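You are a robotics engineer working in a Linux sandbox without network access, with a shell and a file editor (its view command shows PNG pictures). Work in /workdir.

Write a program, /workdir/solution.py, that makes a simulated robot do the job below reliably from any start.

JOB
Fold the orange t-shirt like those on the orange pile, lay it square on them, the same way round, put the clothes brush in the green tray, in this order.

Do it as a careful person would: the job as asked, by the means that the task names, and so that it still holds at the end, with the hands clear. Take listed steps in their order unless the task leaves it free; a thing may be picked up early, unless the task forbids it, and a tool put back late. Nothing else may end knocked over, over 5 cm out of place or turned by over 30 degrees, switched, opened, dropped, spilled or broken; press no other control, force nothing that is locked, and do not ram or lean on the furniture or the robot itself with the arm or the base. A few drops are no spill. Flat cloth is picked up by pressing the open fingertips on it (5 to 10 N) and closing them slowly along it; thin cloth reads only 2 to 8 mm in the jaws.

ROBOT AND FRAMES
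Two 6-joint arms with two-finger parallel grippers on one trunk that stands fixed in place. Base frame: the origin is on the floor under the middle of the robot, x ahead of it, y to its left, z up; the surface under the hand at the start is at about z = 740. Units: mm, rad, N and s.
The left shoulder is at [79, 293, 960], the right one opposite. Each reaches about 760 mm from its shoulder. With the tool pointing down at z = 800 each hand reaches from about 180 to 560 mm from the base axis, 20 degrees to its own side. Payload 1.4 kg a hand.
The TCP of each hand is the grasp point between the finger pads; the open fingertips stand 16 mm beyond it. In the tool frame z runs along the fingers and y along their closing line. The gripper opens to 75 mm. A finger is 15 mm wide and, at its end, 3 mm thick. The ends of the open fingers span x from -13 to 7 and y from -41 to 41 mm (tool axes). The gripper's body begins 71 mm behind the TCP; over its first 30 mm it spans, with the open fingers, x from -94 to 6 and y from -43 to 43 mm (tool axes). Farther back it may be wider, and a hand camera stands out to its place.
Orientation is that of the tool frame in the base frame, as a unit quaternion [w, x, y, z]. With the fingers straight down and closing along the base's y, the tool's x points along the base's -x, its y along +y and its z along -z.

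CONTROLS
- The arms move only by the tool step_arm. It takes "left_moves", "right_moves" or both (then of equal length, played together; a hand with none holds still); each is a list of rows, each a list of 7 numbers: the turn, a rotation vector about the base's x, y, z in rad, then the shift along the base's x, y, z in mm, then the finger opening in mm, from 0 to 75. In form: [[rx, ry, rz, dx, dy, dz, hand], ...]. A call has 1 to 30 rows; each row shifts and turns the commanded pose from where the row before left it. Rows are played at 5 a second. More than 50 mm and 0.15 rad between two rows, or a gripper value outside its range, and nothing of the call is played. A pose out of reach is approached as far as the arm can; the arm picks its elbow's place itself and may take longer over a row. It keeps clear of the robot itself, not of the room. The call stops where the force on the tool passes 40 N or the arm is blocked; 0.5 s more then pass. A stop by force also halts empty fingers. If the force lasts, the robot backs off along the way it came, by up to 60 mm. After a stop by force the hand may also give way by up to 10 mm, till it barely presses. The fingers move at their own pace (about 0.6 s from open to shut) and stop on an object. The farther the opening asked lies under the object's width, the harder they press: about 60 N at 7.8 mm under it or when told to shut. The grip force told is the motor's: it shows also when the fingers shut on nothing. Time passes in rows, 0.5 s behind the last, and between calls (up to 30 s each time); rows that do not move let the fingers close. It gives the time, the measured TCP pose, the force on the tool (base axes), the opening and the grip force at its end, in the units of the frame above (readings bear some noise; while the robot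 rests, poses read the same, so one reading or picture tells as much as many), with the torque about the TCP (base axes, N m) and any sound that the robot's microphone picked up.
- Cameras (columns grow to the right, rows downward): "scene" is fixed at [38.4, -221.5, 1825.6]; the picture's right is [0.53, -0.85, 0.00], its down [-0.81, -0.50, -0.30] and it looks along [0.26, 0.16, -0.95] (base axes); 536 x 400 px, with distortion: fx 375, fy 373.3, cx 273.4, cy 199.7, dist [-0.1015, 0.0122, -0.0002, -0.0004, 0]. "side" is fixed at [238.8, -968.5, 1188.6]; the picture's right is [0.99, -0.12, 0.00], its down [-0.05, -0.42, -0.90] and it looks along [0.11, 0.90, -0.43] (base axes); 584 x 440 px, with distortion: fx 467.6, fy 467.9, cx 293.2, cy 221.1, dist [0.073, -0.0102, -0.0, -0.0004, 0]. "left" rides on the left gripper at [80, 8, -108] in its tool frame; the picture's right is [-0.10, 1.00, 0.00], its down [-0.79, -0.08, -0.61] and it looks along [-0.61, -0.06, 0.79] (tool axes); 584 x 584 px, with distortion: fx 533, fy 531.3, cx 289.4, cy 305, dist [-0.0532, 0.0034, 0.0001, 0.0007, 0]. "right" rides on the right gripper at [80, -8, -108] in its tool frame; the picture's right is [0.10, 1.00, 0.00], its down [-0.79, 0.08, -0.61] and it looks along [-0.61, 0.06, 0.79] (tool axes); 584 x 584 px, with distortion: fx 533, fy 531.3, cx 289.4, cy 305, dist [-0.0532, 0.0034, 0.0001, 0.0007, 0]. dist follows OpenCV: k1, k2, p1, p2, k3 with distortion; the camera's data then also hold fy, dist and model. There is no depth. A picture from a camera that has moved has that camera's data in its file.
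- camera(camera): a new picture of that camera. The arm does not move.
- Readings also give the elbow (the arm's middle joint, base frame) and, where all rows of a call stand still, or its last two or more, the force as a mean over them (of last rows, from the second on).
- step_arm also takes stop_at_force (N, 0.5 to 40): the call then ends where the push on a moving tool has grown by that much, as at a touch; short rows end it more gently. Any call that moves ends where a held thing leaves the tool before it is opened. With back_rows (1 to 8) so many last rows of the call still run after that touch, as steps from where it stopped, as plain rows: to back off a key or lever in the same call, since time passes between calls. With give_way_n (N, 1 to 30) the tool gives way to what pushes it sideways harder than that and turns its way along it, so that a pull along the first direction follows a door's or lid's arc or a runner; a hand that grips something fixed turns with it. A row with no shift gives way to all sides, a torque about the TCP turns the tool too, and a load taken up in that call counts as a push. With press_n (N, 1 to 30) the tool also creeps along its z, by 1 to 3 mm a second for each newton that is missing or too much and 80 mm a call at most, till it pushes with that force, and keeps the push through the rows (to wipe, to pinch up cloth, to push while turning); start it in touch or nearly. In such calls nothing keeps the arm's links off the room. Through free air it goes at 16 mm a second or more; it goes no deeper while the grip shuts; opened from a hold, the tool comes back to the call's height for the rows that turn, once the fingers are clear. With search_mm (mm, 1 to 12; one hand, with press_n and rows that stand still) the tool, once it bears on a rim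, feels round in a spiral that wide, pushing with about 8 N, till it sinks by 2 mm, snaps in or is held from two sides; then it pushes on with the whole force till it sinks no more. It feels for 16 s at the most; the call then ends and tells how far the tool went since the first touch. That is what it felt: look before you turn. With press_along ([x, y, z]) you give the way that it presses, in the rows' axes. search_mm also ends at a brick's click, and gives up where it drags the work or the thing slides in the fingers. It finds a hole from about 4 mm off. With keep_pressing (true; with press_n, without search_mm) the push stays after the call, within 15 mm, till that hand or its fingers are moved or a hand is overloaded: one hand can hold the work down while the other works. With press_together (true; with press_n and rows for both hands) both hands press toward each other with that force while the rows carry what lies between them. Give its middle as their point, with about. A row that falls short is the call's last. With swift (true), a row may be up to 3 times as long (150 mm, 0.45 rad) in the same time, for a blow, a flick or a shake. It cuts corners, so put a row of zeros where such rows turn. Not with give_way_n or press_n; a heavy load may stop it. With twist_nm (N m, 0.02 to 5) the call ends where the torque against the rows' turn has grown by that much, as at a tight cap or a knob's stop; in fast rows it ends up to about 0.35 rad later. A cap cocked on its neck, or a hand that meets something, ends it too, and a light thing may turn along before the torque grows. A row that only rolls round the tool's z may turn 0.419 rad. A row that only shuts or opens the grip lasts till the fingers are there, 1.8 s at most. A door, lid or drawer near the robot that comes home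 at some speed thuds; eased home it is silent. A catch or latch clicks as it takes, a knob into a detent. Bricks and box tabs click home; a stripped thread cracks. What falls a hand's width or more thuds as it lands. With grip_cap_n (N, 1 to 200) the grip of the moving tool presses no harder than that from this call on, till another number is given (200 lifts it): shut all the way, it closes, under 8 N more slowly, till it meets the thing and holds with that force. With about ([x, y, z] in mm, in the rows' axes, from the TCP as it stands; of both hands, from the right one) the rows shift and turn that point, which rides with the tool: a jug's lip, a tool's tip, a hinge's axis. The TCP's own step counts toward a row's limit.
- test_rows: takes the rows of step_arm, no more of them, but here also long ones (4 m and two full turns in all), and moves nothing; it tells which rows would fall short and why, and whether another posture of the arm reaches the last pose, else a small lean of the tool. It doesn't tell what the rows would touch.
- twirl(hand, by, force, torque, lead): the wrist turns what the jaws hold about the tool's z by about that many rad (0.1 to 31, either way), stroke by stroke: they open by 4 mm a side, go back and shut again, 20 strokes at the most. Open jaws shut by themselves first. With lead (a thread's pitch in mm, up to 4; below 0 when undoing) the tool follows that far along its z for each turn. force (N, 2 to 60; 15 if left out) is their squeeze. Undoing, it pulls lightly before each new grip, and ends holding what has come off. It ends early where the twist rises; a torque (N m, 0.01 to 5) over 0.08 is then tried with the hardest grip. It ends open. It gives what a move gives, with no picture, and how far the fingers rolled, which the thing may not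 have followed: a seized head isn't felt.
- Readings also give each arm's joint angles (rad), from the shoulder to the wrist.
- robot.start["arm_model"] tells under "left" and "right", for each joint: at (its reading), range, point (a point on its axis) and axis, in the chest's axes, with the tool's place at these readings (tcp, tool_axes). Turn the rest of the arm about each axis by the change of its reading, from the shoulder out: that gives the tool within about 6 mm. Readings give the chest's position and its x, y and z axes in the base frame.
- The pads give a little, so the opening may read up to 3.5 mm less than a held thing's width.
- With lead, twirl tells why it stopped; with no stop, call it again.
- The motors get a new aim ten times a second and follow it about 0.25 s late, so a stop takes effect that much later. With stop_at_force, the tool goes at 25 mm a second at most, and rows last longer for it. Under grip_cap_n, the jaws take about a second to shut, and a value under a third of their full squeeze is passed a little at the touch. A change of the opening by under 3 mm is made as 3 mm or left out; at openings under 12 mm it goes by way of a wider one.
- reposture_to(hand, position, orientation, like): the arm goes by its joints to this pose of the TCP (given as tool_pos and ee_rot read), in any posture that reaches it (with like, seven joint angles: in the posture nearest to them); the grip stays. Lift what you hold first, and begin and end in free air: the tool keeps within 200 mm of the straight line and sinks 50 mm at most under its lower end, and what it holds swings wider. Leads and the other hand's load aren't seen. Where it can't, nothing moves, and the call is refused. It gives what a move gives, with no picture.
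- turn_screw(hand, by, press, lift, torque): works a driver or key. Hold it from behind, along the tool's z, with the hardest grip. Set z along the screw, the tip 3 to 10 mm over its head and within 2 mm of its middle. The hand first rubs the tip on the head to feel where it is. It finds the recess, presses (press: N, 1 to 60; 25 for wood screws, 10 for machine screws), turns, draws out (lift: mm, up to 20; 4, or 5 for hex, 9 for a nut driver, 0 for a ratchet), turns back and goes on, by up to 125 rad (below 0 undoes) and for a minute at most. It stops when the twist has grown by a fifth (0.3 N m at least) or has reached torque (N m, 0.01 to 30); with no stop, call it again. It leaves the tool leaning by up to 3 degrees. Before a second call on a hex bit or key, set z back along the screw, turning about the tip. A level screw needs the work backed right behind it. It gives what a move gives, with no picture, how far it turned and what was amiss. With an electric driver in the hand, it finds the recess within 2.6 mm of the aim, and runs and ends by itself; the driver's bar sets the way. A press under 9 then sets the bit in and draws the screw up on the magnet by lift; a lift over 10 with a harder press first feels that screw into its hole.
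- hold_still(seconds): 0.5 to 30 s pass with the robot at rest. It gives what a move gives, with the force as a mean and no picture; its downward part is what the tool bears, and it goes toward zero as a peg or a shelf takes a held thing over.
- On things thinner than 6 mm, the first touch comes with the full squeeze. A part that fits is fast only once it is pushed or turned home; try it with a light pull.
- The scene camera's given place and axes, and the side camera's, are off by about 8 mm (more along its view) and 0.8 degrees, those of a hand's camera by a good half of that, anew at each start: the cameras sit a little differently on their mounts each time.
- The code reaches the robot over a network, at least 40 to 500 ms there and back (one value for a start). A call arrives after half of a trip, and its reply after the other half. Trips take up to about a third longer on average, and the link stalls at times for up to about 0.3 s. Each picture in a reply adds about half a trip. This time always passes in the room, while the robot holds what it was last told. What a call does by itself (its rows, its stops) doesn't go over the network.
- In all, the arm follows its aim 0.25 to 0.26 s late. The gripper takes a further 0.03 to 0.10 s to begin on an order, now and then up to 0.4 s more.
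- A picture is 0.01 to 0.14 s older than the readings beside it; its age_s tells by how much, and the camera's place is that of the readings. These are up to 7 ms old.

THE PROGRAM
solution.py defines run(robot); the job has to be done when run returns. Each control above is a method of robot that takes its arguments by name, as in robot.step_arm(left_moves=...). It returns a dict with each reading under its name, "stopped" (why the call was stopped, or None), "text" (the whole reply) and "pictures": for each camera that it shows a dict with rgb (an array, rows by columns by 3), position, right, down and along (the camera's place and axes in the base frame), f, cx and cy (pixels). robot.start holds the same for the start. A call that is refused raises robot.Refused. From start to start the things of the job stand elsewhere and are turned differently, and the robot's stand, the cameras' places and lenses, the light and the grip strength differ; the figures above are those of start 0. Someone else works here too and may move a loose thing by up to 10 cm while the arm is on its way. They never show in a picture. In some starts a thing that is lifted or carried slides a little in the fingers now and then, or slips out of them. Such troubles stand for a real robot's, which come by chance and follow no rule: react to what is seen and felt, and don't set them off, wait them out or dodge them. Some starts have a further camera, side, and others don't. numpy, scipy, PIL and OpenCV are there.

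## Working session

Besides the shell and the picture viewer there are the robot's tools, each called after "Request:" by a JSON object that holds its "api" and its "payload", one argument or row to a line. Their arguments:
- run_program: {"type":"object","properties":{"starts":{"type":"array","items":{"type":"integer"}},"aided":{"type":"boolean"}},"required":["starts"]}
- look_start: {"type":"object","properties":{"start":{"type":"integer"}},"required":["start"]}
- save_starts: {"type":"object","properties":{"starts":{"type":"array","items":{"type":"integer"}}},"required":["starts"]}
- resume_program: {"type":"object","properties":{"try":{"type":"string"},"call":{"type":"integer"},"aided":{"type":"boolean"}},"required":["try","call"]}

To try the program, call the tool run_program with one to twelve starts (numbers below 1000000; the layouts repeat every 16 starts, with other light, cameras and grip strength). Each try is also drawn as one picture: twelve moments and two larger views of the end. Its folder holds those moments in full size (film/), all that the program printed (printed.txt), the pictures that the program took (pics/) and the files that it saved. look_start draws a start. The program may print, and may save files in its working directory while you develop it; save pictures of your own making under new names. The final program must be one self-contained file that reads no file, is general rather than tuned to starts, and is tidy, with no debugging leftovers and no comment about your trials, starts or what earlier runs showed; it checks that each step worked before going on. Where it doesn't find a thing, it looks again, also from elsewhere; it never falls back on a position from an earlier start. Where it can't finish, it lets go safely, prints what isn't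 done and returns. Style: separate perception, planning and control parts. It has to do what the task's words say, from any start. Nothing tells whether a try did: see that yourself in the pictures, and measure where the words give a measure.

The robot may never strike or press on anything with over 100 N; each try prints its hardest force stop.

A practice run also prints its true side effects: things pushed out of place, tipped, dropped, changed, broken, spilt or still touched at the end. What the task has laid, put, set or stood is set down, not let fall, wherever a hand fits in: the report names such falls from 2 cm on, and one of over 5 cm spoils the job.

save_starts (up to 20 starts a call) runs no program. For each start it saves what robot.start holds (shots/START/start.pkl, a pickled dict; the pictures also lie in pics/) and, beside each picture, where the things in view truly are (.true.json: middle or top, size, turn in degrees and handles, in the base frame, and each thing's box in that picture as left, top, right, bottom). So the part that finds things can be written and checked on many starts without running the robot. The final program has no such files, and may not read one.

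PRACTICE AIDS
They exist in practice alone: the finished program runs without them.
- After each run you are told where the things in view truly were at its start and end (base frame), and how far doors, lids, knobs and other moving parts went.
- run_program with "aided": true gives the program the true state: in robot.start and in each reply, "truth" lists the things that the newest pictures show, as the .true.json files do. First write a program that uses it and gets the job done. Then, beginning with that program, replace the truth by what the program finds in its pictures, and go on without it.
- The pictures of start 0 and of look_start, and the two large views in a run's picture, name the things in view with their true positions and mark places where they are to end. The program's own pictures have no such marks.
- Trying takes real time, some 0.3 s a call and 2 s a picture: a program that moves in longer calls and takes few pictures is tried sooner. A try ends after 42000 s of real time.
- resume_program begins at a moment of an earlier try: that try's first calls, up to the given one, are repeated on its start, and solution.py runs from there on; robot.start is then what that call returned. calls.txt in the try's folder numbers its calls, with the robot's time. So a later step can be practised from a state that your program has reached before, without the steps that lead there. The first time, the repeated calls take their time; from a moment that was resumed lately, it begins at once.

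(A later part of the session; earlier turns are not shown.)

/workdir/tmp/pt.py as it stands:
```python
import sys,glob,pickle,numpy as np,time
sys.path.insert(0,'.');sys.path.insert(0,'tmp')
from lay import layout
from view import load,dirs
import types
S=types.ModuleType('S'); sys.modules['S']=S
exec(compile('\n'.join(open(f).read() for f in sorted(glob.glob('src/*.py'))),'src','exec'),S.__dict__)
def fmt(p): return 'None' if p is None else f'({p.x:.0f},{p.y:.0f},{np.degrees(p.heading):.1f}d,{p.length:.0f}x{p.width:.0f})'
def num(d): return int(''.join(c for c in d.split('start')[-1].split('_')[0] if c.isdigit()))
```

```bash
cd /workdir && cat src/2_planning.py
```

```text
# ---------------------------------------------------------------------------- planning

FINGERS_DOWN = np.diag([-1.0, 1.0, -1.0])
HAND_BALLS = np.array([[80, 0, -108], [-82, 31, -83], [-82, -31, -83], [-6, 31, -83], [-6, -31, -83],
                       [-44, 0, -135], [-44, 0, -175]], float)
HAND_RADII = np.array([35, 15, 15, 15, 15, 38, 42], float)
DECK_CORNER = np.array([155.0, 460.0, 870.0])   # of the platform that carries the arms
CRUISE = TABLE + 110.0
REST_RADIUS = 205.0
MOST_ROLL = rad(67)
PARK_BEARINGS = {"left": (10, 35, -15, -45), "right": (10, 35, 60, 80, -15, -45)}   # degrees outward; a wall is left

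# How dearly yaw, lean and roll are given up where a pose is out of reach.
ANY_ATTITUDE = (1.0, 0.3, 0.5)
LEVEL_JAWS = (1.0, 0.3, 3.0)
STEADY_LEAN = (1.0, 1.0, 0.4)

HOLD_SPAN = 51.0        # from the strip's middle line to each hand
HOLD_SLACK = -4.0
HOLD_LEAN = rad(34)
HANG_LEAN = rad(25)
LAY_ROLL = rad(18)
LAY_BEYOND = 50.0
LAY_INSET = 14.0
LAY_HEIGHT = 26.0
SLIDE_LAG = rad(6)
ACROSS_SAG = 5.0        # of the left arm where it stretches across to the pile


@dataclass(frozen=True)
class SideFold:
    line: float         # left of the shirt's middle line, as a share of its width
    lifts: dict         # how high each hand lifts that line
    swing: float        # how far inward it is carried
    overrun: float      # how far past its place it is laid back, which pulls the flap straight


SIDE_FOLDS = (SideFold(-0.2, {"left": 180.0, "right": 180.0}, 150.0, 40.0),
              SideFold(0.275, {"left": 150.0, "right": 160.0}, 150.0, 15.0))


@dataclass(frozen=True, eq=False)
class Pose:
    """The fingertips' place; yaw turns the hand, lean tips the fingers forward, roll to the left."""
    tip: np.ndarray
    yaw: float
    lean: float = 0.0
    roll: float = 0.0

    @property
    def attitude(self):
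        return np.array([self.yaw, self.lean, self.roll])

    @cached_property
    def axes(self):
        (cy, cl, cr), (sy, sl, sr) = np.cos(self.attitude), np.sin(self.attitude)
        return (np.array([[cy, -sy, 0], [sy, cy, 0], [0, 0, 1]]) @ np.array([[1, 0, 0], [0, cr, -sr], [0, sr, cr]])
                @ np.array([[cl, 0, -sl], [0, 1, 0], [sl, 0, cl]]) @ FINGERS_DOWN)

    @property
    def tcp(self):
        return self.tip - FINGERTIP * self.axes[:, 2]

    @property
    def balls(self):
        return self.tcp + HAND_BALLS @ self.axes.T

    def shifted(self, by):
        return replace(self, tip=self.tip + by)

    def toward(self, other, share):
        return pose_of(self.tip + (other.tip - self.tip) * share,
                       Rotation.from_rotvec(self.turn_to(other) * share).as_matrix() @ self.axes)

    def turn_to(self, other):
        return Rotation.from_matrix(other.axes @ self.axes.T).as_rotvec()


def pose_of(tip, axes, near_yaw=0.0):
    yaw, roll, back = Rotation.from_matrix(axes @ FINGERS_DOWN).as_euler("ZXY")
    return Pose(tip, near_yaw + wrap(yaw - near_yaw), -back, roll)


class Arm:
    """The geometry of one arm, taken from the robot's arm model."""

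    def __init__(self, model, chest):
        points, axes = np.array(model["point"]) + chest, np.array(model["axis"])
        tcp, tool = np.array(model["tcp"]) + chest, np.array(model["tool_axes"])
        wrist = points[5] + axes[5] * ((points[6] - points[5]) @ axes[5])
        self.base = np.array([*points[0, :2], points[1, 2]])
        self.offset, self.upper, self.fore, self.link = np.linalg.norm(
            np.diff([self.base, points[1], points[3], points[4], wrist], axis=0), axis=1)
        self.wrist = tool @ (wrist - tcp)
        joints = [1, 3, 4, 5, 6]
        limits = np.array(model["range"])[joints]
        self.play = (limits[:, 1] - limits[:, 0]) / 2 - 0.04
        self.middle = limits.mean(1) - np.array(model["at"])[joints] + self.solve(tcp, tool.T)[0]
        self.middle[3:] = 0.0

    def solve(self, tcp, axes):
        """The angles from the shoulder out, the reach to spare, and the joints' places."""
        wrist = tcp + axes @ self.wrist
        bearing = self.bearing(wrist)
        out, sideways = direction(bearing), direction(bearing + math.pi / 2)
        fingers = axes[:, 2]
        lean = math.atan2(fingers @ out, -fingers[2])
        shoulder = self.base + self.offset * out
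        forearm_end = wrist - self.link * (math.sin(lean) * out - math.cos(lean) * UP)
        ahead, height = (forearm_end - shoulder) @ out, forearm_end[2] - shoulder[2]
        span, slope = math.hypot(ahead, height), math.atan2(height, ahead)
        upper = slope + corner_angle(self.upper, span, self.fore)
        fore = slope - corner_angle(self.fore, span, self.upper)
        back = -(math.cos(lean) * out + math.sin(lean) * UP)
        angles = np.array([math.pi / 2 - upper, upper - fore, fore + math.pi / 2 - lean,
                           math.asin(max(-1.0, min(1.0, fingers @ sideways))),
                           math.atan2(-axes[:, 1] @ back, axes[:, 0] @ back)])
        elbow = shoulder + self.upper * (math.cos(upper) * out + math.sin(upper) * UP)
        return angles, self.upper + self.fore - span, np.array([shoulder, elbow, forearm_end, wrist, tcp])

    def bearing(self, point):
        return math.atan2(point[1] - self.base[1], point[0] - self.base[0])

    def margins(self, pose, other=None):
        """The room left, in about mm, to the arm's limits, the table, the robot and the other hand."""
        angles, spare, _ = self.solve(pose.tcp, pose.axes)
        balls = pose.balls
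        rooms = [[spare - 6, 200 * (MOST_ROLL - abs(pose.roll))], 200 * (self.play - abs(angles - self.middle)),
                 balls[:, 2] - HAND_RADII - TABLE + 4,
                 np.linalg.norm((balls - self.base)[:, :2], axis=1) - HAND_RADII - 55,
                 np.linalg.norm(np.maximum(abs(balls) - DECK_CORNER, 0), axis=1) - HAND_RADII - 20]
        if other is not None:
            rooms.append((cdist(balls, other.balls) - HAND_RADII).min(1) - HAND_RADII - 6)
        return np.concatenate(rooms)

    def misfits(self, attitude, wish, weights, other):
        lacking = np.maximum(0, 8 - self.margins(Pose(wish.tip, *attitude), other))
        return np.concatenate([weights * (attitude - wish.attitude), 0.2 * lacking])

    def fit(self, wish, weights=ANY_ATTITUDE, other=None):
        """The pose at the wished place whose attitude is the nearest one that the arm can take."""
        if not self.misfits(wish.attitude, wish, weights, other).any():
            return wish
        bearing = self.bearing(wish.tip)
        guesses = ([np.clip(wish.yaw, bearing - 1.8, bearing + 1.8), wish.lean, wish.roll],
                   [np.clip(wish.yaw, bearing - 0.8, bearing + 0.8), 0.7, 0.0])
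        fits = [least_squares(self.misfits, guess, args=(wish, weights, other), max_nfev=30) for guess in guesses]
        return Pose(wish.tip, *min(fits, key=lambda found: found.cost).x)

    def strain(self, wish, weights=ANY_ATTITUDE):
        """How far a wished pose lies from one that the arm can take."""
        return np.linalg.norm(self.misfits(self.fit(wish, weights).attitude, wish, weights, None))


def corner_angle(first, second, opposite):
    return math.acos(max(-1.0, min(1.0, (first ** 2 + second ** 2 - opposite ** 2) / (2 * first * second))))


def fitted(arms, stage, weights=ANY_ATTITUDE):
    """A stage (a pose for each hand that moves) brought within reach, the hands clear of each other."""
    poses, other = {}, None
    for side, wish in stage.items():
        other = poses[side] = arms[side].fit(wish, weights, other)
    return poses


def shifted(stage, by):
    return {side: pose.shifted(by) for side, pose in stage.items()}


def in_steps(stages, speed):
    """The stages with enough between them that no step is longer than speed."""
    steps = stages[:1]
    for start, goal in zip(stages, stages[1:]):
        count = math.ceil(max(max(np.linalg.norm(goal[side].tip - start[side].tip) / speed,
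                                  np.linalg.norm(start[side].turn_to(goal[side])) / 0.12, 1) for side in goal))
        steps += [{side: start[side].toward(goal[side], (i + 1) / count) for side in goal} for i in range(count)]
    return steps


def plan_route(arms, start, goal):
    """Up, across above all things on the table and clear of the shoulders, and down."""
    def waypoint(side, share):
        first, last = start[side], goal[side]
        tip = first.tip + (last.tip - first.tip) * share
        out = (tip - arms[side].base) * [1, 1, 0]
        return Pose(tip + UP * max(0, CRUISE - tip[2]) + out * max(0, REST_RADIUS / np.linalg.norm(out) - 1),
                    *(first.attitude + (last.attitude - first.attitude) * share))

    stages = [{side: waypoint(side, share) for side in goal} for share in np.linspace(0, 1, 7)]
    return [fitted(arms, stage) for stage in stages + [goal]]


def rest_pose(arms, side, outward=10.0):
    arm, bearing = arms[side], SIGN[side] * rad(outward)
    return arm.fit(Pose(arm.base + REST_RADIUS * direction(bearing), bearing, rad(5)))


def plan_parks(arms, eye, patches):
    """Places to rest the arms, those first that hide the least of some patches from a camera."""
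    def hidden(side, pose):
        joints = arms[side].solve(pose.tcp, pose.axes)[2]
        points = np.concatenate([*(np.linspace(a, b, 6) for a, b in zip(joints, joints[1:])), pose.balls])
        scale = (eye[2] - TABLE) / (eye[2] - points[:, 2])
        shadow = eye + (points - eye) * scale[:, None]
        return sum((np.maximum(0, 60 * scale - patch.distance(shadow)) ** 2).sum() for patch in patches)

    ranked = {side: sorted((rest_pose(arms, side, outward) for outward in PARK_BEARINGS[side]),
                           key=partial(hidden, side)) for side in SIDES}
    return [dict(zip(SIDES, poses)) for poses in zip(*ranked.values())]


def plan_slide(arms, start, goal, holds, bulge=0.0):
    """Stages for fingertips that press on a garment and slide it from start to goal.

    holds gives (along, across, yaw) on the garment for each hand; a yaw of None is left to the arm.
    """
    shares = np.linspace(0, 1, 9)
    patches = [start.toward(goal, share) for share in shares]
    patches = [replace(patch, y=patch.y + bulge * 6.75 * share * (1 - share) ** 2)
               for patch, share in zip(patches, shares)]
    halfway = patches[len(patches) // 2]
    yaws = {side: arms[side].bearing(halfway.at(along, across)) - halfway.heading if yaw is None else yaw
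            for side, (along, across, yaw) in holds.items()}
    return [fitted(arms, {side: Pose(patch.at(along, across), patch.heading + yaws[side], rad(10))
                          for side, (along, across, _) in holds.items()}) for patch in patches]


def shirt_holds(shirt):
    return {"left": (-0.33 * shirt.length, -0.36 * shirt.width, None),
            "right": (0.36 * shirt.length, 0.32 * shirt.width, None)}


def strip_holds(strip):
    return {"left": (-0.37 * strip.length, 0.0, 0.0), "right": (0.25 * strip.length, 0.0, None)}


def fold_pinches(shirt, across):
    """Both hands at the ends of a fold line, the jaws closing across it."""
    return {"left": Pose(shirt.at(23 - shirt.length / 2, across), shirt.heading),
            "right": Pose(shirt.at(shirt.length / 2 - 26, across), shirt.heading + math.pi)}


def crosswise_place(arms, shirt):
    """Where to fold the sides: with the near sleeve on the table, as far as the arms reach."""
    def cost(ahead):
        place = replace(shirt, x=shirt.x + ahead, y=shirt.y - 15, heading=-math.pi / 2)
        pinches = fold_pinches(place, SIDE_FOLDS[1].line * shirt.width - SIDE_FOLDS[0].overrun)
        return max(arms[side].strain(pose, LEVEL_JAWS) for side, pose in pinches.items()) + abs(ahead - 30) / 700, place

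    return min(map(cost, range(-45, 31, 15)), key=lambda choice: choice[0])[1]


def plan_side_fold(arms, pinches, outward, fold):
    """Stages that lift a fold line till its flap hangs, and stages that lay it back on the flap."""
    def stage(out, share, gap=0.0):
        return fitted(arms, {side: pose.shifted(outward * out + UP * (fold.lifts[side] * share + gap))
                             for side, pose in pinches.items()})

    lift = [stage(fold.swing * (math.cos(angle) - 1), math.sin(angle)) for angle in np.radians([30, 45, 60, 75, 90])]
    lay = [stage((fold.swing + fold.overrun) * share - fold.swing, 1 - share, 8 * share)
           for share in np.linspace(0, 1, 7)[1:]]
    return lift, lay


def middle_hold(line, span, lean=HOLD_LEAN, roll=0.0):
    """The hands facing each other on the strip's middle line, the jaws closing across that line."""
    return {side: Pose(line.at(0, SIGN[side] * span), line.heading - SIGN[side] * math.pi / 2, lean, SIGN[side] * roll)
            for side in SIDES}


def lengthwise_place(arms, strip, pile, near_edge):
    """Where to pick the strip up: collar away, clear of the pile, in good reach of both hands."""
    def cost(heading, y):
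        x = max(strip.x - 30, near_edge + 0.37 * strip.length + 5)
        place = replace(strip, x=x, y=y, heading=heading)
        hold = middle_hold(place.moved(turn=-SLIDE_LAG), HOLD_SPAN)
        strain = max(arms[side].strain(pose, LEVEL_JAWS) for side, pose in hold.items())
        strain += 0.08 * max(0, np.linalg.norm((place.at(0.25 * strip.length, 0) - arms["right"].base)[:2]) - 640) / 50
        gap = pile.distance(np.linspace(*place.corners()[::2], 12)).min()
        return strain + 0.3 * abs(heading - strip.heading) + abs(y - strip.y) / 1500 + max(0, 25 - gap) / 50, place

    choices = itertools.product(np.radians([-20, -10, 0]), strip.y + np.array([-90, -60, -30, 0, 30]))
    return min(itertools.starmap(cost, choices), key=lambda choice: choice[0])[1]


def plan_half_fold(arms, strip, pile, span):
    """Stages that lift the strip by its middle line, carry it past the pile, lay it back on it and leave."""
    drop = strip.length / 2 + 14
    hanging = replace(strip, z=pile.z + drop + 15)
    lean = HOLD_LEAN + HANG_LEAN

    for beyond in np.arange(LAY_BEYOND, -31, -10):
        start = pile.moved(along=pile.length / 2 + beyond, z=pile.z + drop - 26)
        wish = middle_hold(start, span, lean, LAY_ROLL)["left"]
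        if arms["left"].strain(wish, STEADY_LEAN) < 0.2 + 0.015 * (LAY_BEYOND - beyond):
            break
    end = pile.moved(along=LAY_INSET - pile.length / 2, z=pile.z + LAY_HEIGHT)
    lift = [middle_hold(strip.toward(hanging, share), span, HOLD_LEAN + HANG_LEAN * share)
            for share in np.linspace(0, 1, 6)[1:]]
    carry = [middle_hold(hanging.toward(replace(start, z=hanging.z), share), span, lean, LAY_ROLL * share)
             for share in np.linspace(0, 1, 10)[1:]]
    lay = [middle_hold(start.toward(end, share), span, HOLD_LEAN + HANG_LEAN * min(1, 2.5 - 2.15 * share), LAY_ROLL)
           for share in np.linspace(0, 1, 8)]
    leave = [middle_hold(end.moved(along=-20 * share, z=end.z + 80 * share), span + 20 * share,
                         roll=LAY_ROLL * (1 - share)) for share in (0.3, 1.0)]
    for stage in carry + lay + leave:
        stage["left"] = stage["left"].shifted(UP * ACROSS_SAG)
    return [[fitted(arms, stage, STEADY_LEAN) for stage in stages] for stages in (lift, carry, lay, leave)]


def plan_transfer(arm, brush, place):
    """The poses at which a hand takes the brush across its middle and sets it down, equally tilted."""
    def cost(yaws, lean, roll):
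        poses = [Pose(patch.centre * [1, 1, 0] + UP * (patch.z + 10), yaw, lean, roll)
                 for patch, yaw in zip((brush, place), yaws)]
        lacking = sum(max(0, 12 - arm.margins(pose.shifted(UP * up)).min()) for pose in poses for up in (0, 70))
        twist = sum(abs(pose.yaw - arm.bearing(pose.tip)) for pose in poses)
        return lacking + abs(lean) + 3 * abs(roll) + 0.05 * twist, poses

    yaws = itertools.product(*[wrap(patch.heading, math.pi) + np.array([-math.pi, 0, math.pi]) for patch in (brush, place)])
    yaws = [pair for pair in yaws
            if all(abs(yaw - arm.bearing(patch.centre)) < 2.1 for yaw, patch in zip(pair, (brush, place)))]
    choices = itertools.product(yaws, np.radians(range(0, 46, 5)), np.radians([0, -12, 12]))
    return min(itertools.starmap(cost, choices), key=lambda choice: choice[0])
```

```bash
cd /workdir && cat src/3_control.py src/4_job.py
```

```text
# ---------------------------------------------------------------------------- control

MOST_ROWS = 30
PRESS_DOWN = {"press_along": [0, 0, -1]}


class Rig:
    """Moves the hands through stages and keeps the latest readings."""

    def __init__(self, robot):
        self.robot = robot
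        self.reading = robot.start
        chest = np.array(robot.start["chest position"], float)
        self.arms = {side: Arm(robot.start["arm_model"][side], chest) for side in SIDES}
        self.opening = dict.fromkeys(SIDES, OPEN)
        self.bias = dict.fromkeys(SIDES, np.zeros(3))       # corrects a hand's readings
        self.mount = dict.fromkeys(SIDES, np.zeros(3))      # corrects its camera's place, in tool axes

    def correct(self, side, bias):
        self.arms[side].base += bias - self.bias[side]
        self.bias[side] = bias

    def pose(self, side):
        w, x, y, z = self.reading[f"{side}_ee_rot"]
        axes = Rotation.from_quat([x, y, z, w]).as_matrix()
        tip = np.array(self.reading[f"{side}_tool_pos"]) + FINGERTIP * axes[:, 2] + self.bias[side]
        return pose_of(tip, axes, self.arms[side].bearing(tip))

    def stage(self, sides=SIDES):
        return {side: self.pose(side) for side in sides}

    def width(self, side):
        return self.reading[f"{side}_width"]

    def off(self, stage):
        return max(np.linalg.norm(self.pose(side).tip - pose.tip) for side, pose in stage.items())

    def picture(self, camera):
        return self.robot.camera(camera=camera)["pictures"][camera]

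    def hand_view(self, side, find_mount=False):
        picture, pose = self.picture(side), self.pose(side)
        mount = mount_error(picture, pose.tcp - self.bias[side], pose.axes) if find_mount else None
        if mount is not None:
            self.mount[side] = mount
        return View(picture, self.bias[side] + pose.axes @ self.mount[side])

    def play(self, rows, **options):
        moves = {f"{side}_moves": np.array(rows[side], float).tolist() for side in rows}
        self.reading = self.robot.step_arm(**moves, **options)
        return self.reading["stopped"]

    def grip(self, openings, rows=2, **options):
        self.opening.update(openings)
        return self.play({side: [[0] * 6 + [opening]] * rows for side, opening in openings.items()}, **options)

    def follow(self, stages, speed=40.0, pause=0, **options):
        """Move through the stages, going on from where a call fell short; gives the reason of a stop."""
        sides = list(stages[0])
        steps = in_steps([self.stage(sides), *stages], speed) + stages[-1:] * pause
        setbacks = 0
        while len(steps) > 1:
            part, steps = steps[:MOST_ROWS + 1], steps[min(MOST_ROWS, len(steps) - 1):]
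            rows = {side: [[*a[side].turn_to(b[side]), *(b[side].tcp - a[side].tcp), self.opening[side]]
                           for a, b in zip(part, part[1:])] for side in sides}
            if self.play(rows, **options):
                return self.reading["stopped"]
            if self.off(part[-1]) > 40:
                setbacks += 1
                if setbacks > 4:
                    raise Trouble("an arm cannot go where it is needed")
                reached = min(range(len(part)), key=lambda i: self.off(part[i]))
                steps = in_steps([self.stage(sides), *part[reached + 1 + setbacks:-1], *steps], speed)
        return None

    def move(self, stages, speed=40.0, pause=0, **options):
        stopped = self.follow(stages, speed, pause, **options)
        if stopped:
            raise Trouble(stopped)

    def travel(self, goal, openings=None, speed=42.0):
        self.opening.update(openings or {})
        self.move(plan_route(self.arms, self.stage(goal), goal), speed)

    def rise(self, sides, height=70.0):
        here = self.stage(sides)
        self.move([fitted(self.arms, shifted(here, UP * height * share)) for share in (0.35, 1.0)], 25.0)

    def press(self, sides, force):
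        """Sink till the hands rest on something with that force."""
        for rows in (7, 3, 3, 5, 5):
            before = self.stage(sides)
            self.grip({side: self.opening[side] for side in sides}, rows, press_n=force, **PRESS_DOWN)
            if all(before[side].tip[2] - self.pose(side).tip[2] < 1.5 for side in sides):
                return

    def unload(self, sides):
        """Go straight up a little, so that arms bent by pressing spring back."""
        self.move([shifted(self.stage(sides), UP * 26)], 13.0)

    def slide(self, stages, force):
        """Press the fingertips on cloth and draw it through the stages."""
        self.move([shifted(stages[0], UP * 6)])
        self.press(SIDES, force)
        sunk = {side: UP * (self.pose(side).tip[2] - stages[0][side].tip[2]) for side in SIDES}
        stages = [{side: pose.shifted(sunk[side]) for side, pose in stage.items()} for stage in stages[1:]]
        self.move(stages, 12.0, 2, press_n=force, **PRESS_DOWN)
        self.rise(SIDES)

    def pinch(self, stage, force):
        """Press the open fingertips on cloth and close them along it."""
        self.move([shifted(stage, UP * 5)])
        opening = max(self.opening[side] for side in stage)
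        widths = [opening, *np.arange(opening, 0, -5), 0, 0, 0]
        self.opening.update({side: 0.0 for side in stage})
        for _ in range(4):
            if not self.play({side: [[0] * 6 + [width] for width in widths] for side in stage},
                             press_n=force, **PRESS_DOWN):
                break
            widths = [width for width in widths if width < max(map(self.width, stage)) or width == 0]
# ---------------------------------------------------------------------------- the job

TWO_LAYERS = 2.3        # least width of a pinch that holds front and back of the shirt
FOUR_LAYERS = 4.0
HOLD_OPENING = 68.0
BRUSH_TOP = TABLE + 28.0
TRAY_FLOOR = TABLE + 4.0
TRAY_RIM = TABLE + 14.0


class Job:
    def __init__(self, robot):
        self.rig = Rig(robot)
        self.arms = self.rig.arms
        self.scene = robot.start["pictures"]["scene"]
        self.middle_shift = np.zeros(3)     # corrections of the scene camera's place,
        self.pile_shift = np.zeros(3)       # as found at the shirt and at the pile
        self.flat = self.pile = None

    # ---- looking

    def views(self, patches, shift):
        """Views of some patches: by the scene camera with the arms out of its way, then by the hands."""
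        for park in plan_parks(self.arms, np.array(self.scene["position"]), patches):
            if self.rig.off(park) > 20:
                self.rig.travel(park)
            self.scene = self.rig.picture("scene")
            yield View(self.scene, shift)
        for outward in (-45, -15, 15):
            self.rig.travel({side: rest_pose(self.arms, side, outward).shifted(UP * 100) for side in SIDES})
            for side in SIDES:
                yield self.rig.hand_view(side)

    def find(self, name, finder, patches, shift):
        for view in self.views(patches, shift):
            found = finder(view)
            if found is not None:
                return found
        raise Trouble(f"the {name} is not to be seen")

    def disturbed(self, patch, colour):
        """Whether something of a colour near a patch has left its place since the last look."""
        return has_moved(View(self.scene), View(self.rig.picture("scene")), around(patch, 130), colour)

    def touch_print(self, side, spot, yaw, shift):
        """Rest the open fingers on a print; gives the touched spot and the scene camera's correction there."""
        pose = self.arms[side].fit(Pose(spot, yaw, rad(5)), (0.3, 0.5, 3.0))
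        self.rig.travel({side: pose.shifted(UP * 14)}, {side: OPEN})
        self.rig.press([side], 5)
        close, spot = self.rig.hand_view(side, find_mount=True), self.rig.pose(side).tip
        self.rig.rise([side])
        error = scene_error(View(self.scene, shift), close, spot, CLOTH if spot[2] < TABLE + 20 else spot[2] - 3)
        return spot, shift if error is None else shift + error

    def find_garment(self, guess, align=square_up):
        def finder(view):
            points = garment_points(view, guess, self.pile)
            return None if points is None else align(points, guess)

        return self.find("shirt", finder, [around(guess, 40), self.pile], self.middle_shift)

    def survey(self):
        """Find the shirt and the pile; a touch tells the pile's height and the scene camera's error."""
        found = [FIRST_LOOK]
        for _ in range(2):
            found = self.find("shirt with its pile", find_garments, found, self.middle_shift)
        flat, pile = found
        pile = find_pile(View(self.scene), replace(pile, z=TABLE + 40)) or pile
        spot, self.pile_shift = self.touch_print("right", find_print(View(self.scene), pile), pile.heading, np.zeros(3))
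        self.middle_shift = self.pile_shift
        self.flat = flat.shifted(self.middle_shift)
        self.pile = replace(pile, z=spot[2] - 3).shifted(self.pile_shift)

    def match_hands(self, shirt):
        """Let both hands touch the shirt's print, and bring their readings and the scene camera together."""
        spot = find_print(View(self.scene, self.middle_shift), shirt)
        shifts = {}
        for side, wish in fold_pinches(shirt, 0.0).items():
            _, shifts[side] = self.touch_print(side, spot, wish.yaw, self.middle_shift)
            self.rig.travel({side: rest_pose(self.arms, side)})
        shift = sum(shifts.values()) / 2
        for side in SIDES:
            self.rig.correct(side, shift - shifts[side])
        shirt, self.middle_shift = shirt.shifted(shift - self.middle_shift), shift
        return shirt

    # ---- the shirt

    def approach(self, garment, stage_for, openings, align=square_up):
        """Bring the hands over a garment, anew if it is moved meanwhile; gives where it lies."""
        for _ in range(3):
            self.rig.travel(shifted(stage_for(garment), UP * 30), openings)
            if not self.disturbed(garment, Plan.orange):
                break
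            garment = self.find_garment(garment, align)
        return garment

    def slide(self, garment, goal, holds_on, openings, bulge=0.0):
        """Slide a garment over the table till it lies near enough at goal."""
        for _ in range(3):
            garment = self.approach(garment, lambda it: plan_slide(self.arms, it, goal, holds_on(it))[0], openings)
            self.rig.slide(plan_slide(self.arms, garment, goal, holds_on(garment), bulge), 4)
            garment = self.find_garment(goal)
            if abs(wrap(garment.heading - goal.heading)) < rad(12) and np.linalg.norm(garment.centre - goal.centre) < 45:
                return garment
            bulge = 0.0
        raise Trouble("the shirt does not slide into place")

    def take(self, garment, stage_for, opening, force, thickness, align=square_up):
        """Pinch all layers of a garment with both hands; gives where it lay and the pinches' poses."""
        def pinches(it):
            return fitted(self.arms, stage_for(it), LEVEL_JAWS)

        garment = self.approach(garment, pinches, dict.fromkeys(SIDES, opening), align)
        stage = empty = pinches(garment)
        for attempt in range(1, 4):
            self.rig.pinch(empty, force + attempt - 1)
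            empty = {side: stage[side] for side in SIDES if self.rig.width(side) < thickness}
            if not empty:
                return garment, {side: pose.shifted(UP * (self.rig.pose(side).tip[2] - pose.tip[2]))
                                 for side, pose in stage.items()}
            self.rig.unload(empty)
            self.rig.grip(dict.fromkeys(empty, opening + 7.0 * attempt))
        raise Trouble("the fingers get no hold of the shirt")

    def fold_under(self, shirt, fold, align):
        """Fold one side of the shirt under; gives where the shirt then is expected."""
        line, sign = partial(fold_pinches, across=fold.line * self.flat.width), np.sign(fold.line)
        shirt, pinches = self.take(shirt, line, 50, 10, TWO_LAYERS, align)
        lift, lay = plan_side_fold(self.arms, pinches, sign * shirt.across, fold)
        self.rig.unload(SIDES)
        self.rig.move(lift, 30.0, 2)
        self.rig.move(lay, 16.0)
        self.rig.grip(dict.fromkeys(SIDES, 30.0))
        self.rig.rise(SIDES)
        return shirt.moved(across=sign * fold.overrun)

    def fold_sides(self, shirt):
        """Fold the near and the far side under; gives the strip."""
        shirt = self.find_garment(self.fold_under(shirt, SIDE_FOLDS[0], square_up), align_to_side)
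        return self.find_garment(self.fold_under(shirt, SIDE_FOLDS[1], align_to_side))

    def lay_on_pile(self, strip):
        """Lift the strip by its middle line and lay it on the pile."""
        self.pile = self.find("pile", partial(find_pile, guess=self.pile), [around(strip, 40), self.pile], self.pile_shift)
        strip, _ = self.take(strip, lambda it: middle_hold(replace(it, z=CLOTH + 5), HOLD_SPAN), HOLD_OPENING, 10, FOUR_LAYERS)
        self.rig.unload(SIDES)
        lift, carry, lay, leave = plan_half_fold(self.arms, strip, self.pile, HOLD_SPAN - HOLD_SLACK)
        self.rig.move(lift, 25.0)
        self.rig.move(carry, 22.0, 3)
        self.rig.move(lay, 14.0)
        self.rig.grip(dict.fromkeys(SIDES, 30.0))
        self.rig.move(leave, 20.0)

    def stack_shirt(self):
        self.survey()
        shirt = self.slide(self.flat, crosswise_place(self.arms, self.flat), shirt_holds, dict.fromkeys(SIDES, 0.0), 10.0)
        strip = self.fold_sides(self.match_hands(shirt))
        goal = lengthwise_place(self.arms, strip, self.pile, self.flat.corners()[:, 0].min())
        self.lay_on_pile(self.slide(strip, goal, strip_holds, {"left": OPEN, "right": 0.0}))

    # ---- the brush

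    def find_brush(self, region, shift):
        return self.find("brush", partial(find_brush, region=replace(WORKSPACE, z=BRUSH_TOP)), [region], shift)

    def take_brush(self, side, brush, place):
        """Take the brush across its middle; gives the pose that sets it down at place, or None."""
        for _ in range(3):
            pick, drop = plan_transfer(self.arms[side], replace(brush, z=TABLE), place)[1]
            self.rig.travel({side: pick.shifted(UP * 60 - 25 * direction(pick.yaw))}, {side: OPEN})
            seen = find_brush(self.rig.hand_view(side), around(brush, 130))
            if seen is None and self.disturbed(brush, Plan.wooden):
                return None
            brush, before = seen or brush, brush
            if np.linalg.norm(brush.centre - before.centre) < 25:
                break
        pick, drop = plan_transfer(self.arms[side], replace(brush, z=TABLE), place)[1]
        self.rig.move([{side: pick.shifted(UP * 35)}])
        if not self.rig.follow([{side: pick}], 8.0, stop_at_force=18):
            self.rig.grip({side: 0.0}, 4, grip_cap_n=35)
        if 20 < self.rig.width(side) < 55:
            return drop
        self.rig.grip({side: OPEN})
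        self.rig.rise([side])
        return None

    def carry_brush(self, side, brush, place):
        """Take the brush, carry it to place and set it down; it is looked for anew after a slip."""
        drop = self.take_brush(side, brush, place)
        if drop is None:
            return
        held = self.rig.width(side)
        self.rig.follow(plan_route(self.arms, self.rig.stage([side]), {side: drop.shifted(UP * 40)}), 30.0)
        if self.rig.width(side) > held / 2:
            self.rig.follow([{side: drop.shifted(UP * 5)}], 8.0, stop_at_force=18)
            self.rig.press([side], 3)
            self.rig.grip({side: held + 14})
        self.rig.rise([side])

    def stow_brush(self):
        near_edge = self.flat.corners()[:, 0].min()
        relay = Patch(max(near_edge + 70, 330), max(0.0, self.pile.y + 220), 0.0, 120.0, 40.0, TABLE)
        expected = Patch(self.flat.x - 100, self.flat.y + 330, 0.0, 300.0, 250.0)
        for _ in range(8):
            brush = self.find_brush(expected, self.middle_shift)
            if brush.y > relay.y + 60:
                self.carry_brush("left", brush, relay)
                expected = relay
                continue
            tray = self.find("tray", partial(find_tray, region=replace(WORKSPACE, z=TRAY_RIM)),
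                             [expected, self.pile.moved(across=-170)], self.pile_shift)
            if tray.holds(brush.corners(), 6).all():
                return
            self.carry_brush("right", brush, replace(tray, z=TRAY_FLOOR))
            expected = tray
        raise Trouble("the brush does not get into the tray")

    def let_go(self):
        with contextlib.suppress(Trouble, self.rig.robot.Refused):
            self.rig.grip(dict.fromkeys(SIDES, OPEN))
            self.rig.travel({side: rest_pose(self.arms, side) for side in SIDES})


def run(robot):
    job = Job(robot)
    steps = {"folding the shirt onto the pile": job.stack_shirt, "putting the brush in the tray": job.stow_brush}
    try:
        for name in list(steps):
            steps[name]()
            del steps[name]
    except (Trouble, robot.Refused) as trouble:
        print(f"Not done: {'; '.join(steps)} ({trouble}).")
        job.let_go()
```

```bash
cd /workdir && cat tmp/collar.py; cat exp/dbg.py; cat mk2.py; cat tmp/ed.py; cat exp/v5.py
```

```text
from pt import *
import re,ast,cv2,os
from view import pictures
from tools_montage import montage
from dataclasses import replace
from scipy import ndimage
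def cases(runs):
  for run in runs:
    for d in dirs(run):
        n=num(d); L=open(d+'/log.txt').read().split('\n'); P={k:f for k,c,w,f in pictures(d)}
        pl=layout(n%16)['folded orange t-shirt']; pc=np.array(pl['centre'][:2]); th=np.radians(pl['yaw']+90); F=np.array([[np.cos(th),np.sin(th)],[-np.sin(th),np.cos(th)]])
        j=[i for i,l in enumerate(L) if l.startswith('   > find pile')]
        if not j: continue
        kb=int(re.match(r'\[(\d+)',next(l for l in L[j[0]::-1] if 'camera scene' in l))[1])
        before=S.View(load(P[kb]))
        pile=S.find_pile(before,S.Patch(*pc,th,199,180,float(re.findall(r'-?[\d.]+',L[j[0]])[2])))
        for i,l in enumerate(L):
            if l.startswith('CYCLE laid') and L[i+2].startswith('{'):
                t=ast.literal_eval(L[i+2]); k=int(re.match(r'\[(\d+)',L[i+1])[1])
                yield f'{run}/{n} {l[11:]}',before,S.View(load(P[k])),pile,F@(np.array(t['neck'][:2])-pc),(np.array(t['corners'])[:,:2]-pc)@F.T,t['neck'][2]
def lines(view,patch):
    plan=S.Plan(view,patch,1.5)
    cloth=ndimage.binary_erosion((plan.warmth>0.33)&(plan.hue<0.43)&(plan.red>0.2),iterations=2).astype(np.float32)
    shade=np.log(np.maximum(plan.red,0.05)).astype(np.float32)
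    def blur(s): return cv2.GaussianBlur(shade*cloth,(0,0),s/1.5)/(cv2.GaussianBlur(cloth,(0,0),s/1.5)+1e-4)
    return np.clip(blur(1.5)-blur(6),-0.08,0.08)*cloth
def find_collar(before,now,pile,rise=14):
    c=pile.moved(along=pile.length/2-float(os.environ.get("A",38)),length=float(os.environ.get("LL",42)),width=108)
    T=lines(before,S.around(c,54))[36:-36,36:-36]; I=lines(now,S.around(c,54,z=c.z+rise))
    best=(-1,None)
    for deg in range(-15,16,5):
        M=cv2.getRotationMatrix2D((T.shape[1]/2-.5,T.shape[0]*.8),deg,1.0)
        sc=cv2.matchTemplate(I,cv2.warpAffine(T,M,T.shape[::-1]),cv2.TM_CCOEFF_NORMED)
        if sc.max()>best[0]: best=(sc.max(),(np.array(np.unravel_index(sc.argmax(),sc.shape))-36)*1.5,deg)
    return best,T,I
if __name__=='__main__':
    E=[];ims=[];lab=[]
    for name,before,now,pile,neck,cs,nz in cases(sys.argv[1:]):
        (sc,off,deg),T,I=find_collar(before,now,pile)
        E.append([*(off-(neck-[85,0])),sc])
        if not lab or lab[-1].split()[0]!=name.split()[0]:
            im=np.zeros((I.shape[0]+T.shape[0],I.shape[1])); im[:I.shape[0]]=I; im[I.shape[0]:,36:36+T.shape[1]]=T
            ims.append(np.repeat(np.clip(128+im[::-1,::-1]*1500,0,255).astype(np.uint8)[...,None],3,-1)); lab.append(f'{name.split()[0]} {sc:.2f} e{E[-1][0]:.0f},{E[-1][1]:.0f}')
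    E=np.array(E); print(np.round(E[:,:2].T).astype(int)); print(E[:,2].round(2)); print(np.median(E,0),E.std(0))
    montage(ims,'tmp/a.png',7,1,lab)
import os, time, pickle
_run = run
class Spy:
    """Logs calls; hides the truth from the program."""
    def __init__(self, robot):
        self.robot, self.Refused = robot, robot.Refused
        self.start = dict(robot.start)
        self.truth = {t["name"] + ("" if "size" not in t or t.get("centre", [0, 0, 999])[2] > 760 or "folded" not in t["name"] else " low"): t for t in self.start.get("truth", [])}
        self.log = open("log.txt", "a"); self.n = 0; self.cpu = time.process_time()
    def say(self, *a):
        self.log.write(" ".join(map(str, a)) + "\n"); self.log.flush()
    def where(self):
        import sys
        f = sys._getframe(2); out = []
        while f and f.f_code.co_name != "run":
            out.append(f.f_code.co_name); f = f.f_back
        return "<".join(n for n in out if n not in ("play", "follow", "move", "picture", "views", "find", "wrapped"))[:44]
    def step_arm(self, **kw):
        cpu = time.process_time() - self.cpu
        r = self.robot.step_arm(**kw); self.n += 1
        self.cpu = time.process_time()
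        out = f"[{self.n}] {self.where()} t={r['clock']} cpu={cpu:.1f}" + (f" STOP={r['stopped'][:90]}" if r["stopped"] else "")
        for s in SIDES:
            if s + "_moves" in kw:
                w, x, y, z = r[s + "_ee_rot"]; R = Rotation.from_quat([x, y, z, w]).as_matrix()
                e = np.degrees(Rotation.from_matrix(R @ FINGERS_DOWN).as_euler("ZXY"))
                out += f" | {s[0]}{len(kw[s + '_moves'])} {np.round(np.array(r[s + '_tool_pos']) + 16 * R[:, 2]).astype(int)} {np.round([e[0], -e[2], e[1]]).astype(int)} F={np.round(r[s + '_wrist_force']).astype(int)} w={r[s + '_width']}"
        notes = [l for l in r["text"].split("\n") if l.strip() and not l.startswith(("clock", "left_", "right_", "chest", "left joints", "right joints", "stopped in", "truth"))]
        self.say(out + ("\n      NOTE " + " / ".join(notes)[:300] if notes else ""))
        return r
    def camera(self, camera):
        r = self.robot.camera(camera=camera); self.n += 1
        self.say(f"[{self.n}] camera {camera} {self.where()}")
        for t in r.get("truth", []):
            if t["name"] == "orange shop t-shirt" and camera == "scene":
                self.say({k: v for k, v in t.items() if k != "box"})
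            if t["name"] == "clothes brush":
                self.say("   brush", t["centre"], t["yaw"], t["tilt"])
        return r

def _fmt(p):
    if isinstance(p, Patch): return f"({p.x:.0f},{p.y:.0f},{p.z:.0f} {math.degrees(p.heading):.1f}d {p.length:.0f}x{p.width:.0f})"
    if isinstance(p, (tuple, list)): return " ".join(map(_fmt, p))
    if isinstance(p, np.ndarray): return str(np.round(p, 1))
    return str(p) if p is None or isinstance(p, (bool, float)) else ""

def _watch(spy, name):
    f = getattr(Job, name)
    def wrapped(self, *a, **k):
        out = f(self, *a, **k)
        spy.say("   >", name, a[0] if a and isinstance(a[0], str) else "", _fmt(out))
        return out
    setattr(Job, name, wrapped)

def run(robot):
    spy = Spy(robot)
    sid = IDS.get(tuple(int(round(x * 10)) for x in robot.start["pictures"]["scene"]["position"]), -1) if "pictures" in robot.start and "scene" in robot.start["pictures"] else -1
    for name in ("find", "touch_print", "disturbed"):
        _watch(spy, name)
    lay = Job.lay_on_pile
    def inspect(self, strip):
        move = self.rig.move
        def hang(stages, speed=40.0, *a, **k):
            if speed == 14.0:
                spy.camera("scene")
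                if "side" in robot.start["pictures"]: spy.camera("side")
            move(stages, speed, *a, **k)
        self.rig.move = hang
        lay(self, strip)
        self.rig.move = move
        p = self.pile
        self.rig.travel({"left": rest_pose(self.arms, "left"), "right": self.arms["right"].fit(Pose(p.at(-85, -8, 215), p.heading, rad(-15)))}, {"right": OPEN})
        spy.camera("right")
    Job.lay_on_pile = inspect
    if "vary" in globals():
        vary(sid, spy)
    try:
        (globals().get("main") or _run)(spy)
    except Exception:
        import traceback
        print(traceback.format_exc()[-900:])
    if any(k == "side" for k in robot.start.get("pictures", {})):
        spy.camera("side")
import sys,glob,pickle
src='\n\n'.join(open(f).read() for f in sorted(glob.glob('src/*.py')))
if sys.argv[1:]:
    ids={tuple(int(round(x*10)) for x in pickle.load(open(d+'/start.pkl','rb'))['pictures']['scene']['position']):int(d[6:]) for d in glob.glob('shots/*')}
    src+="\n\nIDS="+repr(ids)+"\n"+'\n'.join(open(f).read() for f in sys.argv[1:])
compile(src,'solution.py','exec')
open('solution.py','w').write(src)
def sub(p,*pairs):
    p='/workdir/'+p
    s=open(p).read()
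    for a,b in zip(pairs[::2],pairs[1::2]):
        assert s.count(a)==1,(p,a,s.count(a))
        s=s.replace(a,b)
    open(p,'w').write(s)
def vary(sid, spy):
    V = {"base": {}, "taut": {"HOLD_SLACK": -8.0}, "nolean": {"HANG_LEAN": rad(0), "HOLD_SLACK": -1.0}, "tilt": {"ACROSS_SAG": 28.0}, "noroll": {"LAY_ROLL": rad(12)}}
    order = [["base", "taut", "tilt", "nolean", "base"], ["taut", "base", "noroll", "tilt", "taut"], ["nolean", "taut", "base", "noroll", "nolean"]][sid % 3]
    keep = {k: globals()[k] for v in V.values() for k in v}
    def lay_on_pile(self, strip):
        self.pile = self.find("pile", partial(find_pile, guess=self.pile), [around(strip, 40), self.pile], self.pile_shift)
        strip, _ = self.take(strip, lambda it: middle_hold(replace(it, z=CLOTH + 5), HOLD_SPAN), HOLD_OPENING, 10, FOUR_LAYERS)
        self.rig.unload(SIDES)
        spy.say("CYCLE pinched"); spy.camera("scene")
        for i, name in enumerate(order):
            globals().update(keep); globals().update(V[name])
            lift, carry, lay, leave = plan_half_fold(self.arms, strip, self.pile, HOLD_SPAN - HOLD_SLACK)
            if i == 0:
                self.rig.move(lift, 25.0)
                self.rig.move(carry, 22.0, 3)
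            else:
                self.rig.move([shifted(s, UP * 25) for s in lay[::-1]] + carry[-1:], 25.0, 3)
            spy.say("CYCLE hang", name); spy.camera("scene")
            self.rig.move(lay, 14.0)
            spy.say("CYCLE laid", name); spy.camera("scene")
            if "side" in spy.start["pictures"]: spy.camera("side")
        self.rig.grip(dict.fromkeys(SIDES, 30.0))
        self.rig.move(leave, 20.0)
        p = self.pile
        self.rig.travel({"left": rest_pose(self.arms, "left"), "right": self.arms["right"].fit(Pose(p.at(-85, -8, 215), p.heading, rad(-15)))}, {"right": OPEN})
        spy.say("CYCLE end", name); spy.camera("scene"); spy.camera("right")
    Job.lay_on_pile = lay_on_pile

def main(spy):
    Job(spy).stack_shirt()
```

```bash
cd /workdir && ls; ls runs 2>/dev/null | tail -3; cat tmp/pt.py | head -40; cat an.py; grep -l "disturbed  True" -r --include=log.txt . | head -20
```

```text
an.py
exp
mk.py
mk2.py
pics
runs
shots
solution.py
src
start0
tmp
tools_montage.py
tr.py
v2.py
v3.py
view.py
021_start6
021_start7
021_start9
import sys,glob,pickle,numpy as np,time
sys.path.insert(0,'.');sys.path.insert(0,'tmp')
from lay import layout
from view import load,dirs
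import types
S=types.ModuleType('S'); sys.modules['S']=S
exec(compile('\n'.join(open(f).read() for f in sorted(glob.glob('src/*.py'))),'src','exec'),S.__dict__)
def fmt(p): return 'None' if p is None else f'({p.x:.0f},{p.y:.0f},{np.degrees(p.heading):.1f}d,{p.length:.0f}x{p.width:.0f})'
def num(d): return int(''.join(c for c in d.split('start')[-1].split('_')[0] if c.isdigit()))
"""an.py RUN: per start: calibration, errors of what was found (found - true), pinches, the end in the pile's frame"""
import sys,re,ast,numpy as np
from view import dirs
sys.path.insert(0,'tmp'); from lay import layout
def I(a): return ','.join(f'{x:.0f}' for x in np.ravel(a))
for d in dirs(sys.argv[1]):
    n=int(d.split('start')[-1])
    if sys.argv[2:] and str(n) not in sys.argv[2].split(','): continue
    pl=layout(n%16)['folded orange t-shirt']; pc=np.array(pl['centre'][:2]); th=np.radians(pl['yaw']+90); F=np.array([[np.cos(th),np.sin(th)],[-np.sin(th),np.cos(th)]])
    out=[f'== {n}']; t=None; lines=open(d+'/log.txt').read().split('\n')
    for i,l in enumerate(lines):
        if l.startswith('{'): t=ast.literal_eval(l)
        m=re.match(r'   > touch_print (\w)\w+ (.*)',l)
        if m: v=re.findall(r'-?[\d.]+',m[2]); out.append(f'cal{m[1]} z{float(v[2]):.0f} {I(list(map(float,v[3:5])))}')
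        m=re.match(r'   > find (shirt|pile) \((.*?)\)',l)
        if m:
            x,y,z,h,a,b=map(float,re.findall(r'-?[\d.]+',m[2]))
            if m[1]=='pile': out.append(f'| pile e={I(F@([x,y]-pc))} {h-np.degrees(th):.0f}d {a:.0f}x{b:.0f} z{z:.0f}')
            elif t:
                u=np.array([np.cos(np.radians(h)),np.sin(np.radians(h))]); G=np.array([u,[-u[1],u[0]]]); c=(np.array(t['own_corners']+[t['neck']])[:,:2]-[x,y])@G.T
                out.append(f'\n   {h:.0f}d {a:.0f}x{b:.0f} hem {I(c[:2])} cuff {I(c[2:4])} neck {I(c[4])} z{t["top_z"]:.0f} o{t["lies_open"]}')
            else: out.append(f'| {h:.0f}d {a:.0f}x{b:.0f}')
        if re.match(r'\[\d+\] pinch',l) and not re.match(r'\[\d+\] pinch',lines[i+1]) and not lines[i+1].startswith('      NOTE'):
            out.append('P '+'/'.join(re.findall(r'w=([\d.]+)',l))+' z'+'/'.join(z for z in re.findall(r'\| [lr]\d+ \[ *-?\d+ +-?\d+ +(\d+)\]',l)))
        if re.match(r'\[\d+\] camera scene hang',l) and lines[i+1].startswith('{'):
            h=ast.literal_eval(lines[i+1]); tips=np.array([list(map(float,x.split())) for x in re.findall(r'\| [lr]\d+ \[([-\d ]+)\]',next(x for x in lines[i::-1] if ' t=' in x))])
            m=tips.mean(0); c=np.array(h['own_corners']+[h['neck']])-m; out.append(f'\n   hang at {I(F@(m[:2]-pc))} d={I(F@(tips[0]-tips[1])[:2])} hem {I(c[:2,:2]@F.T)} z{I(c[:2,2])} cuff {I(c[2:4,:2]@F[1])} neck {I(F@c[4,:2])} z{c[4,2]:.0f}')
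        if 'STOP' in l: out.append('STOP('+re.search(r'\] (\w+)',l)[1]+')')
        if 'NOTE' in l: out.append('NOTE('+l[11:50]+')')
        if 'disturbed  True' in l: out.append('MOVED')
    if t:
        out.append(f'\n   END c {I(F@(np.array(t["centre"][:2])-pc))} neck {I(F@(np.array(t["neck"][:2])-pc))} hem {I((np.array(t["own_corners"])[:2,:2]-pc)@F.T)} zh {I(np.array(t["own_corners"])[:,2])} top {t["top_z"]:.0f} o{t["lies_open"]}'+(f' corners {" ".join(I(x) for x in (np.array(t["corners"])[:,:2]-pc)@F.T)}' if 'corners' in t else ''))
    print(' '.join(out))
```

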